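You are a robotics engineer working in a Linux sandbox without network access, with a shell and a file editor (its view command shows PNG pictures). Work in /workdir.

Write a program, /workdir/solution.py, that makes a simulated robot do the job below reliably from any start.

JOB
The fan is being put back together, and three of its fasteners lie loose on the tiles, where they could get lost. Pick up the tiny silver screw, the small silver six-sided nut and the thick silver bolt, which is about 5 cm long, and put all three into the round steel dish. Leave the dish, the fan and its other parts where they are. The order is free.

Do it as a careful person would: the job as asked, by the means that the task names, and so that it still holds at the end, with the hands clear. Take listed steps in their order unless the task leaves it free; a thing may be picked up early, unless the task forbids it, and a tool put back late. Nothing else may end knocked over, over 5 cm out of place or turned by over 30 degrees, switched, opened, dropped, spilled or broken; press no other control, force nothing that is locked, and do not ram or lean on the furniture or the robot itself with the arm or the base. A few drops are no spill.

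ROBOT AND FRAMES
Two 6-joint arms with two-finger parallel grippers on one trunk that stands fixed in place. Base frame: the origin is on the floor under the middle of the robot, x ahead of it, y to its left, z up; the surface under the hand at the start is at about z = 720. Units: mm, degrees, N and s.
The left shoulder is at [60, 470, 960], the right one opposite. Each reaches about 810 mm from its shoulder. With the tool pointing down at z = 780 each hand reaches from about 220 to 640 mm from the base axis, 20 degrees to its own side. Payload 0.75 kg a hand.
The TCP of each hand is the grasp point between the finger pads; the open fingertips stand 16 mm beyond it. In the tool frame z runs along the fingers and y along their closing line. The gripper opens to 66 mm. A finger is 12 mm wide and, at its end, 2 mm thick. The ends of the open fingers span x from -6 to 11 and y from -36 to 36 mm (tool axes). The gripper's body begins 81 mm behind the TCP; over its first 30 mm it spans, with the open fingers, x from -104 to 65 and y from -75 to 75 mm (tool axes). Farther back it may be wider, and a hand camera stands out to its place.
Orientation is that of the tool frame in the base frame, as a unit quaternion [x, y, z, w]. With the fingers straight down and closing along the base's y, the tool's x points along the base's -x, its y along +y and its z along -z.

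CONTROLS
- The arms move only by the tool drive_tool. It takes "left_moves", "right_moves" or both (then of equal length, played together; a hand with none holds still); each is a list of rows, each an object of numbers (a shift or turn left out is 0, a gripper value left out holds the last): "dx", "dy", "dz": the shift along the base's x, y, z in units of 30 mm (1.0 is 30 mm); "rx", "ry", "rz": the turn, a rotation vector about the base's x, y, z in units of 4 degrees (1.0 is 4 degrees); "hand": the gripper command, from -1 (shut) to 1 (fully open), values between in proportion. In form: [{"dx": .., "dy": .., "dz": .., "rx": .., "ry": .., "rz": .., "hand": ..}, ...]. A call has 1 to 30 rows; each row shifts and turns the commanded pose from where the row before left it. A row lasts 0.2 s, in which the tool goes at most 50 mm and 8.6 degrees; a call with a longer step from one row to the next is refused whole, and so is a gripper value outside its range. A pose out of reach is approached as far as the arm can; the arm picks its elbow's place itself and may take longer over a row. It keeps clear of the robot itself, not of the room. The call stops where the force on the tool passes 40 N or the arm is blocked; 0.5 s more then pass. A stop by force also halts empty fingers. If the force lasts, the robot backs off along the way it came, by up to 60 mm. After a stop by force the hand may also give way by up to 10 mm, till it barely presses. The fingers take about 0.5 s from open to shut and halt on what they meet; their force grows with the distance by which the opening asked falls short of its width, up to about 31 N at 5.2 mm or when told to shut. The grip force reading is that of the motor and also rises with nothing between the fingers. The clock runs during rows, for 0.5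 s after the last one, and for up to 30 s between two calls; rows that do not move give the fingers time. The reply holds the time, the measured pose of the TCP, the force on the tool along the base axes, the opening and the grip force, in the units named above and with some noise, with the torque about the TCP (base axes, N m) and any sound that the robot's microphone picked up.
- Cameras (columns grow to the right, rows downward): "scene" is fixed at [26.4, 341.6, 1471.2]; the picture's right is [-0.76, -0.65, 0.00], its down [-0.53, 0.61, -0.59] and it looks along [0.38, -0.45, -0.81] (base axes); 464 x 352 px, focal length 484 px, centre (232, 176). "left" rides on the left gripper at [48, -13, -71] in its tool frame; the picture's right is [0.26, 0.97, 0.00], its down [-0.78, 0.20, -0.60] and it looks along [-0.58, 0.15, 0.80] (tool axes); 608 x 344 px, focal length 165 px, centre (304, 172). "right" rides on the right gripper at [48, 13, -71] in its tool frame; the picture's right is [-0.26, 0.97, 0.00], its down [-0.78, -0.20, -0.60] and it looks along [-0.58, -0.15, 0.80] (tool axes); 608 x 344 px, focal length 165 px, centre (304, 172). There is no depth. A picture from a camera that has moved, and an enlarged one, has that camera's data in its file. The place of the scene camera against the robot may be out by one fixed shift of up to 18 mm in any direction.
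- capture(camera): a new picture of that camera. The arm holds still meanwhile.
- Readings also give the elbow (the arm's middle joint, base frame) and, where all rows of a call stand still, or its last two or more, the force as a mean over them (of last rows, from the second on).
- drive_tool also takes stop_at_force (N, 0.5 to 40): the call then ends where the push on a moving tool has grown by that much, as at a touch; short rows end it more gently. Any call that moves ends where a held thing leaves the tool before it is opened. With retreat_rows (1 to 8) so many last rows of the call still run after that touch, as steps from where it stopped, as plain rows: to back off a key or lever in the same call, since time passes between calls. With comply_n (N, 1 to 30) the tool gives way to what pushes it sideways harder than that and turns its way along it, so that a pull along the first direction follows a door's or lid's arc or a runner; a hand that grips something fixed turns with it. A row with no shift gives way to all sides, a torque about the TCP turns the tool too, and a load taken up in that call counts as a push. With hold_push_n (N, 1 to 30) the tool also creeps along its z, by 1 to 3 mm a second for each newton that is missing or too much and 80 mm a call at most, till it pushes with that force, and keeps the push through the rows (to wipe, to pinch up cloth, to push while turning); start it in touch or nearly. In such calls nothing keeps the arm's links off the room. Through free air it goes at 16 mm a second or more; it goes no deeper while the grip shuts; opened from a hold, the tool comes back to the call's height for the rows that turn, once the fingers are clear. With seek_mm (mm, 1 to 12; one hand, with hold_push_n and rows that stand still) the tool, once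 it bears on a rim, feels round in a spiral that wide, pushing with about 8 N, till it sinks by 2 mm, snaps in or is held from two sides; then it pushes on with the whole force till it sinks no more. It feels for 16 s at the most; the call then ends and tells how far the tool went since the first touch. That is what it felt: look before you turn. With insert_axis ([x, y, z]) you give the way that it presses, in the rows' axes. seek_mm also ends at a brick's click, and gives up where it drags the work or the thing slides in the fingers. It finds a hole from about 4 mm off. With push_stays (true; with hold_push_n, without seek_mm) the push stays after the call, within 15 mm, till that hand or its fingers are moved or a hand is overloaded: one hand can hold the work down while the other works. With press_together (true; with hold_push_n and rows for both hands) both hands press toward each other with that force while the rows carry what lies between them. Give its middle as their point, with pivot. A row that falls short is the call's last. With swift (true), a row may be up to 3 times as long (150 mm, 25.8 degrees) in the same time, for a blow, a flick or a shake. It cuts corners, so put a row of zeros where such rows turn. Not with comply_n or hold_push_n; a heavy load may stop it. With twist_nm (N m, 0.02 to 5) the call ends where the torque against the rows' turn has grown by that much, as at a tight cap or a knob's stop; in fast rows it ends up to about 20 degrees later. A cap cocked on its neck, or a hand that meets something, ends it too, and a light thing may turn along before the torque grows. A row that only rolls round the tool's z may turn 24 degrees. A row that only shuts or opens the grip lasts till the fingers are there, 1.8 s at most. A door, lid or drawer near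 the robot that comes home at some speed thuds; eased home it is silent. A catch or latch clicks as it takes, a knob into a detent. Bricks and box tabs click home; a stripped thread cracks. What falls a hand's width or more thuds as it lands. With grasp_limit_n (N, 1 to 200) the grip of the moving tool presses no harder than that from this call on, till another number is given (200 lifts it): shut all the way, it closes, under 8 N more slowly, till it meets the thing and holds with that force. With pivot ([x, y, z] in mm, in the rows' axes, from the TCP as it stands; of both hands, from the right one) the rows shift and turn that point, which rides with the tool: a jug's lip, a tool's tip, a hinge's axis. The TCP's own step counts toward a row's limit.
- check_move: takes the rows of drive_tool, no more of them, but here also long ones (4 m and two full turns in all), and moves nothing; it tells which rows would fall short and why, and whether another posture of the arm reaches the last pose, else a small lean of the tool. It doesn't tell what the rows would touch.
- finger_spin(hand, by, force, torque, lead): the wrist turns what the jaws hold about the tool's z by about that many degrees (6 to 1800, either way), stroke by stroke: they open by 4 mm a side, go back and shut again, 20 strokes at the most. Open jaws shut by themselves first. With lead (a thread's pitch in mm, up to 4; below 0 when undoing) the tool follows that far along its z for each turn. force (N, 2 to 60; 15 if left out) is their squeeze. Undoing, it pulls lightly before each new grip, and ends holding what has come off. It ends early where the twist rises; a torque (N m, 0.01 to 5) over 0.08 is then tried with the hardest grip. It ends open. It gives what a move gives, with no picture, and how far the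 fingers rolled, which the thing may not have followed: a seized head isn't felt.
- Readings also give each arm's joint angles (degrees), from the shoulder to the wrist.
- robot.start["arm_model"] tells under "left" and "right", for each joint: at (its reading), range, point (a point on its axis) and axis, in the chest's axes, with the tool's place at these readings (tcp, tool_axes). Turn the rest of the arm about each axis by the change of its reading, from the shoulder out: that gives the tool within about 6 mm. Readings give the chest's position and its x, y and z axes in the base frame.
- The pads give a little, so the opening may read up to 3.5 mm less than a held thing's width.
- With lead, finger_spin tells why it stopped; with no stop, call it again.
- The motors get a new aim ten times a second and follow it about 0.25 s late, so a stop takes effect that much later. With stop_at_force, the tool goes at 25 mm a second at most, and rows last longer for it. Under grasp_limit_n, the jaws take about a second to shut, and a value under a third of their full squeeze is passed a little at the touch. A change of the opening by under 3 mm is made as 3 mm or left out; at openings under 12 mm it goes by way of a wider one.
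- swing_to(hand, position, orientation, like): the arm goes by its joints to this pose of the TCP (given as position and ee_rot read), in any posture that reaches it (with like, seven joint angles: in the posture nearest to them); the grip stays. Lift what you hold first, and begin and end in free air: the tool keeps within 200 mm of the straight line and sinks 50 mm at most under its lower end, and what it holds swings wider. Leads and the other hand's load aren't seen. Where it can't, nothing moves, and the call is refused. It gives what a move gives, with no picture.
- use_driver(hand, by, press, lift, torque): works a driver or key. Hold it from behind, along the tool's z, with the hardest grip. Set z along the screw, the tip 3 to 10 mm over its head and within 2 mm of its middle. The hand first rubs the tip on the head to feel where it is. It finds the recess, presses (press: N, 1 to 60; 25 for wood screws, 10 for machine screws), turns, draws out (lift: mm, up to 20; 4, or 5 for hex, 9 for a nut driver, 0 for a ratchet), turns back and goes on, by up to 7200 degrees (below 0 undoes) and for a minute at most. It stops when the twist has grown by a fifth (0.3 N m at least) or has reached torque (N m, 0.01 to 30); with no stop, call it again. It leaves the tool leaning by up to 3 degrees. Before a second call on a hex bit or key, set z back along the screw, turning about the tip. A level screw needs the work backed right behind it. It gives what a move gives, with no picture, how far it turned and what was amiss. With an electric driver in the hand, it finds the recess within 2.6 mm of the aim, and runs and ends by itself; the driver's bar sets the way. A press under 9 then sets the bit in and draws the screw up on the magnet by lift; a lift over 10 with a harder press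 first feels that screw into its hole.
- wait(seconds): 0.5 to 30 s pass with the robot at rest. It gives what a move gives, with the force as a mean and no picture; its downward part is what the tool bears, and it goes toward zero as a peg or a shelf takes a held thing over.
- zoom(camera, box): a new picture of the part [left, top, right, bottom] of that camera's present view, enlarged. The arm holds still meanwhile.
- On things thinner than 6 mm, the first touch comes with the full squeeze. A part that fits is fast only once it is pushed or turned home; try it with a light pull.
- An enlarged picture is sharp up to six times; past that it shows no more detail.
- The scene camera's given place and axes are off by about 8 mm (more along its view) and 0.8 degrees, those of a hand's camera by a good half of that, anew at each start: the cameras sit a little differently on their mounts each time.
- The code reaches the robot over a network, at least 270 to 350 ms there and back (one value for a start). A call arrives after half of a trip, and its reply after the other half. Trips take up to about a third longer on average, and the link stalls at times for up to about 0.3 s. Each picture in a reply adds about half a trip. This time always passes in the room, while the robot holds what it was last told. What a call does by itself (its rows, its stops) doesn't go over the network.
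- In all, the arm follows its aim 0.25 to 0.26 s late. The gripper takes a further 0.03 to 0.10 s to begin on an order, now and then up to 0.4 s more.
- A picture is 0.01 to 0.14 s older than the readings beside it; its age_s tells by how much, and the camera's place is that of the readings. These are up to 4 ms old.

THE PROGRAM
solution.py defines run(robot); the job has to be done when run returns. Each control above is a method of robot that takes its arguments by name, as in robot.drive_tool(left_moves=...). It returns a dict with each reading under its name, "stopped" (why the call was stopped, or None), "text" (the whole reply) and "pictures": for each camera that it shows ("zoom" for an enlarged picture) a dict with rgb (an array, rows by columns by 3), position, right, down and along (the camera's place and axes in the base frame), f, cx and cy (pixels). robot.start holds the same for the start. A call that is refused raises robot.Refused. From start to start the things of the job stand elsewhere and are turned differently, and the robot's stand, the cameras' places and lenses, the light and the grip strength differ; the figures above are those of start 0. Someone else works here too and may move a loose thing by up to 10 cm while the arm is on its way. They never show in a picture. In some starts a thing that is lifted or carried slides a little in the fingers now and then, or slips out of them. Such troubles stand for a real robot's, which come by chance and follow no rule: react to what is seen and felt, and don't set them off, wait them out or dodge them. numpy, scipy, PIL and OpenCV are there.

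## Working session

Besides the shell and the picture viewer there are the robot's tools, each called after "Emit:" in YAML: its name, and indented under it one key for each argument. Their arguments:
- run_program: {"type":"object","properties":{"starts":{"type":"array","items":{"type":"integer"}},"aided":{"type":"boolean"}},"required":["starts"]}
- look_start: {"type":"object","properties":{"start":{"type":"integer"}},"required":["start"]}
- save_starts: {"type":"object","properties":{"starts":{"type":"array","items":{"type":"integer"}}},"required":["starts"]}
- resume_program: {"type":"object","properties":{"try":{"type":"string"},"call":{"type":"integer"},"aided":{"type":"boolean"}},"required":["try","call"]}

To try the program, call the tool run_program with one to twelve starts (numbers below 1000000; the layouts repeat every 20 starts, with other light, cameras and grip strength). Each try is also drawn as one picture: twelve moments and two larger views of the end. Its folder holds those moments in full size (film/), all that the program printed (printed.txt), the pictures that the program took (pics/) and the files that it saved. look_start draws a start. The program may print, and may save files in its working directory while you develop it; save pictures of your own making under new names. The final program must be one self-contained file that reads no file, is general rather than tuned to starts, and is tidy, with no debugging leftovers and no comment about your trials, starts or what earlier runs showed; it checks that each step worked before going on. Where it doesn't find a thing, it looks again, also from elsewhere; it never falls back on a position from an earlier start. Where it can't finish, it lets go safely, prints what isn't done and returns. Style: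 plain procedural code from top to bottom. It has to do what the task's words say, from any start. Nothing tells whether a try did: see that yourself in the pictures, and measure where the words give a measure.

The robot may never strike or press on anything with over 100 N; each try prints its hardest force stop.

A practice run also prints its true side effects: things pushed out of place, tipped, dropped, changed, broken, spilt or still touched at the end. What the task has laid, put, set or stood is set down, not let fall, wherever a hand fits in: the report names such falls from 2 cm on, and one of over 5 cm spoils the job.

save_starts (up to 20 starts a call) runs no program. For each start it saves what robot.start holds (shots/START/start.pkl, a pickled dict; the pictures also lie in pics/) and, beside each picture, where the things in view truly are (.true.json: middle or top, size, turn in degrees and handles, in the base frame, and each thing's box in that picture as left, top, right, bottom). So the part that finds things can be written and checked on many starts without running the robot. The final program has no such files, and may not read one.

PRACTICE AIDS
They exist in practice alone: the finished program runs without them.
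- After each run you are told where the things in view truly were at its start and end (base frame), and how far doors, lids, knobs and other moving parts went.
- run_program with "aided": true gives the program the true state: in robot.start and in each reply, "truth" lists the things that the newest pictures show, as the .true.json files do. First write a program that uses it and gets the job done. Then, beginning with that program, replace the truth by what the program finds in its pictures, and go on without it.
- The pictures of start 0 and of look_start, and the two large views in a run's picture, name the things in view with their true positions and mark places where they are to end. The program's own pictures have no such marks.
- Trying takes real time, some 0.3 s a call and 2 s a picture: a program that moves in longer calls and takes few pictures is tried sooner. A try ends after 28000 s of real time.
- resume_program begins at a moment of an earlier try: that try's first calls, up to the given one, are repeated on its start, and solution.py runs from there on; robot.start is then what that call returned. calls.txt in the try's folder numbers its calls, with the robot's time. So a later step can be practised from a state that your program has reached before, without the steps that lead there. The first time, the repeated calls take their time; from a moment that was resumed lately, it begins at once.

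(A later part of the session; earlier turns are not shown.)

Emit:
run_program:
  starts: [7140,7141,7142,7143,7144,7145,7146,7147,7148,7149]

```text
start 7140: the program ran to its end; ended at 338 s after 233 calls; force stops 0; side effects: none; picture: runs/037_start7140/film.png
truly, at the start (base frame, mm): steel parts dish middle [381.0, 12.0, 741.0], turned -136.0 degrees; pivot nut middle [376.0, 225.0, 723.0], turned -20.0 degrees; pivot bolt middle [413.0, -150.0, 725.0], turned -90.0 degrees; speed knob middle [626.0, 50.0, 737.0], turned -50.0 degrees
truly, at the end (base frame, mm): plate screw middle [366.0, 10.0, 737.0], turned -97.0 degrees; steel parts dish middle [381.0, 12.0, 741.0], turned -136.0 degrees; pivot nut middle [397.0, 32.0, 737.0], turned -2.0 degrees; pivot bolt middle [395.0, -23.0, 739.0], turned -90.0 degrees
truly, parts that move: fan rotor turns from 0 (shut) to 360 (open) degrees: 0 at the start, 0 to 0 on the way, 0 at the end
The nut is in the dish.
The screw is in the dish.
The bolt is in the dish.

start 7141: the program ran to its end; ended at 299 s after 219 calls; force stops 0; side effects: none; picture: runs/037_start7141/film.png
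truly, at the start (base frame, mm): steel parts dish middle [372.0, -25.0, 741.0], turned 85.0 degrees; pivot nut middle [464.0, 184.0, 723.0], turned 173.0 degrees; pivot bolt middle [413.0, -150.0, 725.0], turned -90.0 degrees
truly, at the end (base frame, mm): plate screw middle [350.0, -20.0, 737.0], turned -121.0 degrees; steel parts dish middle [372.0, -25.0, 741.0], turned 85.0 degrees; pivot nut middle [366.0, 15.0, 737.0], turned 121.0 degrees; pivot bolt middle [389.0, -49.0, 739.0], turned -84.0 degrees
truly, parts that move: fan rotor turns from 0 (shut) to 360 (open) degrees: 0 at the start, 0 to 0 on the way, 0 at the end
The nut is in the dish.
The screw is in the dish.
The bolt is in the dish.

start 7142: the program ran to its end; ended at 355 s after 256 calls; force stops 0; side effects: none; picture: runs/037_start7142/film.png
truly, at the start (base frame, mm): steel parts dish middle [310.0, -10.0, 741.0], turned -108.0 degrees; pivot nut middle [529.0, 360.0, 723.0], turned 6.0 degrees; pivot bolt middle [363.0, -150.0, 725.0], turned -90.0 degrees; speed knob middle [576.0, 50.0, 737.0], turned -50.0 degrees; cross-head screwdriver middle [725.0, -144.0, 733.0], turned 93.0 degrees; front guard middle [793.0, 129.0, 930.0], turned 18.0 degrees
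truly, at the end (base frame, mm): plate screw middle [293.0, -4.0, 737.0], turned -81.0 degrees; steel parts dish middle [310.0, -10.0, 741.0], turned -108.0 degrees; pivot nut middle [330.0, 4.0, 737.0], turned 0.0 degrees; pivot bolt middle [300.0, -50.0, 739.0], turned -96.0 degrees
truly, parts that move: fan rotor turns from 0 (shut) to 360 (open) degrees: 0 at the start, 0 to 0 on the way, 0 at the end
The nut is in the dish.
The screw is in the dish.
The bolt is in the dish.

start 7143: the program ran to its end; ended at 318 s after 232 calls; force stops 0; side effects: none; picture: runs/037_start7143/film.png
truly, at the start (base frame, mm): steel parts dish middle [317.0, -15.0, 741.0], turned -10.0 degrees; pivot nut middle [451.0, 186.0, 723.0], turned 98.0 degrees; pivot bolt middle [363.0, -150.0, 725.0], turned -90.0 degrees; speed knob middle [576.0, 50.0, 737.0], turned -50.0 degrees; front guard middle [793.0, 129.0, 930.0], turned 18.0 degrees; fan rotor middle [815.0, 128.0, 899.0], turned to 0.0 degrees (shut 0.0, open 360.0)
truly, at the end (base frame, mm): plate screw middle [300.0, -24.0, 737.0], turned -83.0 degrees; steel parts dish middle [317.0, -15.0, 741.0], turned -10.0 degrees; pivot nut middle [337.0, 1.0, 737.0], turned 120.0 degrees; pivot bolt middle [322.0, -49.0, 739.0], turned -92.0 degrees
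truly, parts that move: fan rotor turns from 0 (shut) to 360 (open) degrees: 0 at the start, 0 to 0 on the way, 0 at the end
The nut is in the dish.
The screw is in the dish.
The bolt is in the dish.

start 7144: the program ran to its end; ended at 352 s after 257 calls; force stops 0; side effects: none; picture: runs/037_start7144/film.png
truly, at the start (base frame, mm): steel parts dish middle [373.0, -6.0, 741.0], turned -180.0 degrees; pivot nut middle [505.0, 237.0, 723.0], turned -1.0 degrees; pivot bolt middle [413.0, -100.0, 725.0], turned -90.0 degrees; speed knob middle [626.0, 100.0, 737.0], turned -50.0 degrees; front guard middle [843.0, 179.0, 930.0], turned 18.0 degrees
truly, at the end (base frame, mm): plate screw middle [345.0, -6.0, 737.0], turned -101.0 degrees; steel parts dish middle [373.0, -6.0, 741.0], turned -180.0 degrees; pivot nut middle [387.0, 29.0, 737.0], turned -3.0 degrees; pivot bolt middle [393.0, -37.0, 739.0], turned -92.0 degrees
truly, parts that move: fan rotor turns from 0 (shut) to 360 (open) degrees: 0 at the start, 0 to 0 on the way, 0 at the end
The nut is in the dish.
The screw is in the dish.
The bolt is in the dish.

start 7145: the program ran to its end; ended at 365 s after 255 calls; force stops 0; side effects: none; picture: runs/037_start7145/film.png
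truly, at the start (base frame, mm): steel parts dish middle [422.0, 1.0, 741.0], turned 82.0 degrees; pivot nut middle [523.0, 314.0, 723.0], turned -27.0 degrees; pivot bolt middle [413.0, -150.0, 725.0], turned -90.0 degrees; speed knob middle [626.0, 50.0, 737.0], turned -50.0 degrees
truly, at the end (base frame, mm): plate screw middle [445.0, 17.0, 737.0], turned -99.0 degrees; steel parts dish middle [422.0, 1.0, 741.0], turned 82.0 degrees; pivot nut middle [404.0, 24.0, 737.0], turned 43.0 degrees; pivot bolt middle [407.0, -32.0, 740.0], turned -76.0 degrees
truly, parts that move: fan rotor turns from 0 (shut) to 360 (open) degrees: 0 at the start, 0 to 0 on the way, 0 at the end
the nut went out of sight
the nut is not where it was seen
The nut is in the dish.
The screw is in the dish.
The bolt is in the dish.

start 7146: the program ran to its end; ended at 328 s after 238 calls; force stops 0; side effects: none; picture: runs/037_start7146/film.png
truly, at the start (base frame, mm): steel parts dish middle [353.0, -27.0, 741.0], turned 158.0 degrees; pivot nut middle [395.0, 371.0, 723.0], turned -30.0 degrees; pivot bolt middle [363.0, -150.0, 725.0], turned -90.0 degrees; speed knob middle [576.0, 50.0, 737.0], turned -50.0 degrees; front guard middle [793.0, 129.0, 930.0], turned 18.0 degrees
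truly, at the end (base frame, mm): plate screw middle [332.0, -21.0, 737.0], turned -82.0 degrees; steel parts dish middle [353.0, -27.0, 741.0], turned 158.0 degrees; pivot nut middle [344.0, 8.0, 737.0], turned 1.0 degrees; pivot bolt middle [364.0, -43.0, 739.0], turned -89.0 degrees
truly, parts that move: fan rotor turns from 0 (shut) to 360 (open) degrees: 0 at the start, 0 to 0 on the way, 0 at the end
The nut is in the dish.
The screw is in the dish.
The bolt is in the dish.

start 7147: the program ran to its end; ended at 308 s after 238 calls; force stops 0; side effects: none; picture: runs/037_start7147/film.png
truly, at the start (base frame, mm): steel parts dish middle [386.0, -75.0, 741.0], turned 16.0 degrees; pivot nut middle [434.0, 168.0, 723.0], turned 100.0 degrees; pivot bolt middle [413.0, -200.0, 725.0], turned -90.0 degrees
truly, at the end (base frame, mm): plate screw middle [404.0, -56.0, 737.0], turned -131.0 degrees; steel parts dish middle [386.0, -75.0, 741.0], turned 17.0 degrees; pivot nut middle [365.0, -53.0, 737.0], turned 75.0 degrees; pivot bolt middle [383.0, -110.0, 739.0], turned -86.0 degrees
truly, parts that move: fan rotor turns from 0 (shut) to 360 (open) degrees: 0 at the start, 0 to 0 on the way, 0 at the end
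The nut is in the dish.
The screw is in the dish.
The bolt is in the dish.

start 7148: the program ran to its end; ended at 302 s after 212 calls; force stops 0; side effects: none; picture: runs/037_start7148/film.png
truly, at the start (base frame, mm): plate screw middle [455.0, 110.0, 722.0], turned -90.0 degrees; steel parts dish middle [366.0, -33.0, 741.0], turned -101.0 degrees; pivot nut middle [449.0, 240.0, 723.0], turned 27.0 degrees; pivot bolt middle [413.0, -200.0, 725.0], turned -90.0 degrees; cross-head screwdriver middle [775.0, -194.0, 733.0], turned 93.0 degrees; mains cord middle [750.0, -230.0, 731.0]
truly, at the end (base frame, mm): plate screw middle [345.0, -41.0, 737.0], turned -146.0 degrees; steel parts dish middle [366.0, -33.0, 741.0], turned -101.0 degrees; pivot nut middle [357.0, -6.0, 737.0], turned -1.0 degrees; pivot bolt middle [382.0, -52.0, 740.0], turned -91.0 degrees
truly, parts that move: fan rotor turns from 0 (shut) to 360 (open) degrees: 0 at the start, 0 to 0 on the way, 0 at the end
The nut is in the dish.
The screw is in the dish.
The bolt is in the dish.

start 7149: the program ran to its end; ended at 280 s after 216 calls; force stops 0; side effects: none; picture: runs/037_start7149/film.png
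truly, at the start (base frame, mm): steel parts dish middle [377.0, 45.0, 741.0], turned 123.0 degrees; pivot nut middle [435.0, 260.0, 723.0], turned 129.0 degrees; pivot bolt middle [363.0, -100.0, 725.0], turned -90.0 degrees; front guard middle [793.0, 179.0, 930.0], turned 18.0 degrees; speed knob middle [576.0, 100.0, 737.0], turned -50.0 degrees
truly, at the end (base frame, mm): plate screw middle [355.0, 36.0, 737.0], turned -84.0 degrees; steel parts dish middle [377.0, 45.0, 741.0], turned 123.0 degrees; pivot nut middle [399.0, 55.0, 737.0], turned 114.0 degrees; pivot bolt middle [384.0, 12.0, 739.0], turned -79.0 degrees; speed knob middle [576.0, 100.0, 737.0], turned -50.0 degrees
truly, parts that move: fan rotor turns from 0 (shut) to 360 (open) degrees: 0 at the start, 0 to 0 on the way, 0 at the end
The nut is in the dish.
The screw is in the dish.
The bolt is in the dish.
```

Emit:
run_program:
  starts: [7150,7151,7152,7153,7154,7155,7156,7157,7158,7159]

```text
start 7150: the program ran to its end; ended at 293 s after 211 calls; force stops 0; side effects: none; picture: runs/038_start7150/film.png
truly, at the start (base frame, mm): steel parts dish middle [304.0, -21.0, 741.0], turned 171.0 degrees; pivot nut middle [444.0, 262.0, 723.0], turned -176.0 degrees; pivot bolt middle [363.0, -200.0, 725.0], turned -90.0 degrees; speed knob middle [576.0, 0.0, 737.0], turned -50.0 degrees
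truly, at the end (base frame, mm): plate screw middle [287.0, -28.0, 737.0], turned -86.0 degrees; steel parts dish middle [304.0, -21.0, 741.0], turned 171.0 degrees; pivot nut middle [317.0, 13.0, 737.0], turned -176.0 degrees; pivot bolt middle [319.0, -62.0, 740.0], turned -89.0 degrees
truly, parts that move: fan rotor turns from 0 (shut) to 360 (open) degrees: 0 at the start, 0 to 0 on the way, 0 at the end
The nut is in the dish.
The screw is in the dish.
The bolt is in the dish.

start 7151: the program ran to its end; ended at 313 s after 233 calls; force stops 0; side effects: none; picture: runs/038_start7151/film.png
truly, at the start (base frame, mm): steel parts dish middle [315.0, -27.0, 741.0], turned 76.0 degrees; pivot nut middle [354.0, 141.0, 723.0], turned -3.0 degrees; pivot bolt middle [363.0, -150.0, 725.0], turned -90.0 degrees; front guard middle [793.0, 129.0, 930.0], turned 18.0 degrees
truly, at the end (base frame, mm): plate screw middle [292.0, -20.0, 737.0], turned -90.0 degrees; steel parts dish middle [315.0, -27.0, 741.0], turned 76.0 degrees; pivot nut middle [341.0, -4.0, 737.0], turned 3.0 degrees; pivot bolt middle [305.0, -63.0, 739.0], turned -86.0 degrees
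truly, parts that move: fan rotor turns from 0 (shut) to 360 (open) degrees: 0 at the start, 0 to 0 on the way, 0 at the end
the nut has moved
The nut is in the dish.
The screw is in the dish.
The bolt is in the dish.

start 7152: the program ran to its end; ended at 344 s after 245 calls; force stops 0; side effects: none; picture: runs/038_start7152/film.png
truly, at the start (base frame, mm): steel parts dish middle [324.0, -28.0, 741.0], turned 31.0 degrees; pivot nut middle [518.0, 153.0, 723.0], turned -79.0 degrees; pivot bolt middle [363.0, -200.0, 725.0], turned -90.0 degrees; speed knob middle [576.0, 0.0, 737.0], turned -50.0 degrees; front guard middle [793.0, 79.0, 930.0], turned 18.0 degrees; cross-head screwdriver middle [725.0, -194.0, 733.0], turned 93.0 degrees
truly, at the end (base frame, mm): plate screw middle [296.0, -19.0, 737.0], turned -88.0 degrees; steel parts dish middle [324.0, -28.0, 741.0], turned 31.0 degrees; pivot nut middle [334.0, -5.0, 737.0], turned -63.0 degrees; pivot bolt middle [333.0, -56.0, 739.0], turned -88.0 degrees
truly, parts that move: fan rotor turns from 0 (shut) to 360 (open) degrees: 0 at the start, 0 to 0 on the way, 0 at the end; swivel neck turns from -40 (shut) to 40 (open) degrees: -24.6 at the start, -24.6 to -24.6 on the way, -24.6 at the end
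The nut is in the dish.
The screw is in the dish.
The bolt is in the dish.

start 7153: the program ran to its end; ended at 327 s after 244 calls; force stops 0; side effects: none; picture: runs/038_start7153/film.png
truly, at the start (base frame, mm): plate screw middle [405.0, 160.0, 722.0], turned -90.0 degrees; steel parts dish middle [314.0, 15.0, 741.0], turned -148.0 degrees; pivot nut middle [314.0, 265.0, 723.0], turned -73.0 degrees; pivot bolt middle [363.0, -150.0, 725.0], turned -90.0 degrees; cross-head screwdriver middle [725.0, -144.0, 733.0], turned 93.0 degrees
truly, at the end (base frame, mm): plate screw middle [282.0, 22.0, 737.0], turned -71.0 degrees; steel parts dish middle [314.0, 15.0, 741.0], turned -148.0 degrees; pivot nut middle [335.0, 26.0, 737.0], turned -52.0 degrees; pivot bolt middle [314.0, -24.0, 740.0], turned -92.0 degrees
truly, parts that move: fan rotor turns from 0 (shut) to 360 (open) degrees: 0 at the start, 0 to 0 on the way, 0 at the end
The nut is in the dish.
The screw is in the dish.
The bolt is in the dish.

start 7154: the program ran to its end; ended at 301 s after 231 calls; force stops 0; side effects: none; picture: runs/038_start7154/film.png
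truly, at the start (base frame, mm): steel parts dish middle [365.0, 21.0, 741.0], turned -14.0 degrees; pivot nut middle [398.0, 294.0, 723.0], turned -117.0 degrees; pivot bolt middle [363.0, -150.0, 725.0], turned -90.0 degrees; speed knob middle [576.0, 50.0, 737.0], turned -50.0 degrees; front guard middle [793.0, 129.0, 930.0], turned 18.0 degrees; cross-head screwdriver middle [725.0, -144.0, 733.0], turned 93.0 degrees; fan rotor middle [815.0, 128.0, 899.0], turned to 0.0 degrees (shut 0.0, open 360.0)
truly, at the end (base frame, mm): plate screw middle [347.0, 5.0, 737.0], turned 116.0 degrees; steel parts dish middle [365.0, 21.0, 741.0], turned -14.0 degrees; pivot nut middle [377.0, 49.0, 737.0], turned -122.0 degrees; pivot bolt middle [340.0, 22.0, 740.0], turned -93.0 degrees
truly, parts that move: fan rotor turns from 0 (shut) to 360 (open) degrees: 0 at the start, 0 to 0 on the way, 0 at the end
The nut is in the dish.
The screw is in the dish.
The bolt is in the dish.

start 7155: the program ran to its end; ended at 298 s after 223 calls; force stops 0; side effects: none; picture: runs/038_start7155/film.png
truly, at the start (base frame, mm): plate screw middle [405.0, 160.0, 722.0], turned -90.0 degrees; steel parts dish middle [320.0, 4.0, 741.0], turned -112.0 degrees; pivot nut middle [382.0, 127.0, 723.0], turned -25.0 degrees; pivot bolt middle [363.0, -150.0, 725.0], turned -90.0 degrees; speed knob middle [576.0, 50.0, 737.0], turned -50.0 degrees; cross-head screwdriver middle [725.0, -144.0, 733.0], turned 93.0 degrees; swing cord toggle middle [661.0, -200.0, 725.0], turned -98.0 degrees; mains cord middle [700.0, -180.0, 731.0]
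truly, at the end (base frame, mm): plate screw middle [308.0, -18.0, 737.0], turned -78.0 degrees; steel parts dish middle [320.0, 4.0, 741.0], turned -112.0 degrees; pivot nut middle [337.0, 20.0, 737.0], turned 2.0 degrees; pivot bolt middle [294.0, 14.0, 739.0], turned -108.0 degrees
truly, parts that move: fan rotor turns from 0 (shut) to 360 (open) degrees: 0 at the start, 0 to 0 on the way, 0 at the end
The nut is in the dish.
The screw is in the dish.
The bolt is in the dish.

start 7156: the program ran to its end; ended at 393 s after 266 calls; force stops 0; side effects: none; picture: runs/038_start7156/film.png
truly, at the start (base frame, mm): steel parts dish middle [374.0, 3.0, 741.0], turned 96.0 degrees; pivot nut middle [563.0, 190.0, 723.0], turned -141.0 degrees; pivot bolt middle [413.0, -200.0, 725.0], turned -90.0 degrees; speed knob middle [626.0, 0.0, 737.0], turned -50.0 degrees; cross-head screwdriver middle [775.0, -194.0, 733.0], turned 93.0 degrees; swing cord toggle middle [711.0, -250.0, 725.0], turned -98.0 degrees; mains cord middle [750.0, -230.0, 731.0]
truly, at the end (base frame, mm): plate screw middle [353.0, 6.0, 737.0], turned -95.0 degrees; steel parts dish middle [374.0, 3.0, 741.0], turned 97.0 degrees; pivot nut middle [388.0, 32.0, 737.0], turned -59.0 degrees; pivot bolt middle [382.0, -30.0, 739.0], turned -92.0 degrees
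truly, parts that move: fan rotor turns from 0 (shut) to 360 (open) degrees: 0 at the start, 0 to 0 on the way, 0 at the end
The nut is in the dish.
The screw is in the dish.
The bolt is in the dish.

start 7157: the program ran to its end; ended at 376 s after 271 calls; force stops 0; side effects: none; picture: runs/038_start7157/film.png
truly, at the start (base frame, mm): steel parts dish middle [306.0, -20.0, 741.0], turned -52.0 degrees; pivot nut middle [316.0, 278.0, 723.0], turned -4.0 degrees; pivot bolt middle [363.0, -150.0, 725.0], turned -90.0 degrees; speed knob middle [576.0, 50.0, 737.0], turned -50.0 degrees; front guard middle [793.0, 129.0, 930.0], turned 18.0 degrees; cross-head screwdriver middle [725.0, -144.0, 733.0], turned 93.0 degrees; swing cord toggle middle [661.0, -200.0, 725.0], turned -98.0 degrees; fan rotor middle [815.0, 128.0, 899.0], turned to 0.0 degrees (shut 0.0, open 360.0)
truly, at the end (base frame, mm): plate screw middle [286.0, -28.0, 737.0], turned -92.0 degrees; steel parts dish middle [306.0, -20.0, 741.0], turned -52.0 degrees; pivot nut middle [329.0, -7.0, 737.0], turned -1.0 degrees; pivot bolt middle [294.0, -16.0, 740.0], turned -95.0 degrees
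truly, parts that move: fan rotor turns from 0 (shut) to 360 (open) degrees: 0 at the start, 0 to 0 on the way, 0 at the end
The nut is in the dish.
The screw is in the dish.
The bolt is in the dish.

start 7158: the program ran to its end; ended at 303 s after 221 calls; force stops 0; side effects: none; picture: runs/038_start7158/film.png
truly, at the start (base frame, mm): steel parts dish middle [382.0, -3.0, 741.0], turned 113.0 degrees; pivot nut middle [458.0, 163.0, 723.0], turned -127.0 degrees; pivot bolt middle [363.0, -150.0, 725.0], turned -90.0 degrees; speed knob middle [576.0, 50.0, 737.0], turned -50.0 degrees
truly, at the end (base frame, mm): plate screw middle [358.0, -12.0, 737.0], turned -103.0 degrees; steel parts dish middle [382.0, -3.0, 741.0], turned 113.0 degrees; pivot nut middle [374.0, 26.0, 737.0], turned -123.0 degrees; pivot bolt middle [394.0, -26.0, 739.0], turned -89.0 degrees
truly, parts that move: fan rotor turns from 0 (shut) to 360 (open) degrees: 0 at the start, 0 to 0 on the way, 0 at the end
The nut is in the dish.
The screw is in the dish.
The bolt is in the dish.

start 7159: the program ran to its end; ended at 358 s after 255 calls; force stops 0; side effects: none; picture: runs/038_start7159/film.png
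truly, at the start (base frame, mm): steel parts dish middle [330.0, 65.0, 741.0], turned 17.0 degrees; pivot nut middle [480.0, 322.0, 723.0], turned 168.0 degrees; pivot bolt middle [363.0, -100.0, 725.0], turned -90.0 degrees; front guard middle [793.0, 179.0, 930.0], turned 18.0 degrees; speed knob middle [576.0, 100.0, 737.0], turned -50.0 degrees
truly, at the end (base frame, mm): plate screw middle [304.0, 69.0, 737.0], turned -106.0 degrees; steel parts dish middle [330.0, 65.0, 741.0], turned 17.0 degrees; pivot nut middle [355.0, 70.0, 737.0], turned 178.0 degrees; pivot bolt middle [319.0, 34.0, 740.0], turned -73.0 degrees; speed knob middle [576.0, 100.0, 737.0], turned -50.0 degrees
truly, parts that move: fan rotor turns from 0 (shut) to 360 (open) degrees: 0 at the start, 0 to 0 on the way, 0 at the end
The nut is in the dish.
The screw is in the dish.
The bolt is in the dish.
```

View /workdir/runs/038_start7157/film.png

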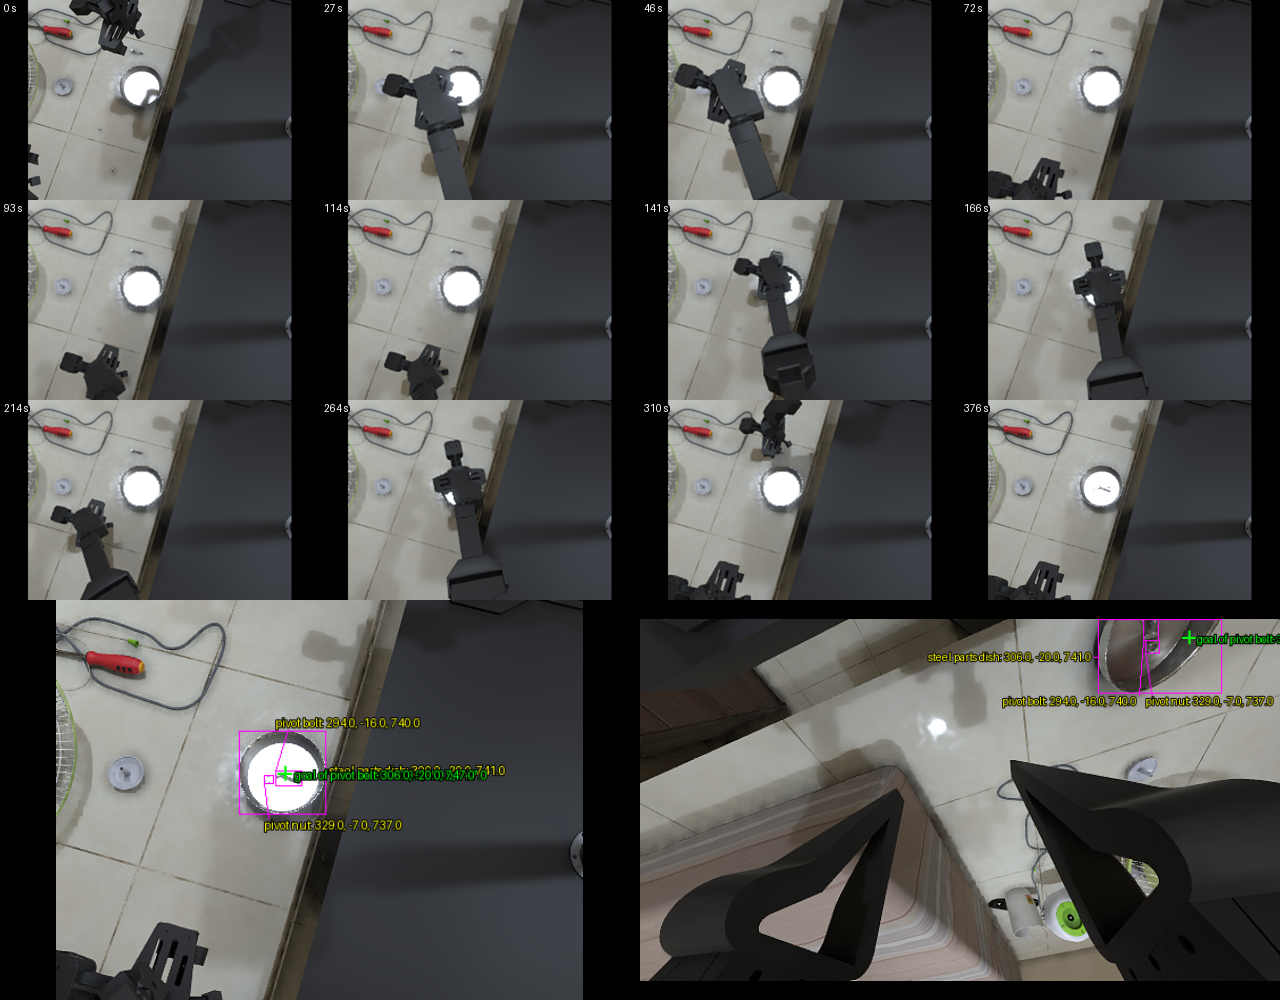

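```bash
cd /workdir; cmp solution.py runs/038_start7159/solution.py && echo same-as-tested; grep -n "^import\|^from" solution.py; grep -c "truth\|open(\|pickle\|/workdir" solution.py
```

```text
same-as-tested
11:import itertools
12:from types import SimpleNamespace
14:import cv2
15:import numpy as np
16:from numpy.linalg import norm
17:from scipy.signal import fftconvolve
18:from scipy.spatial.transform import Rotation
0
```

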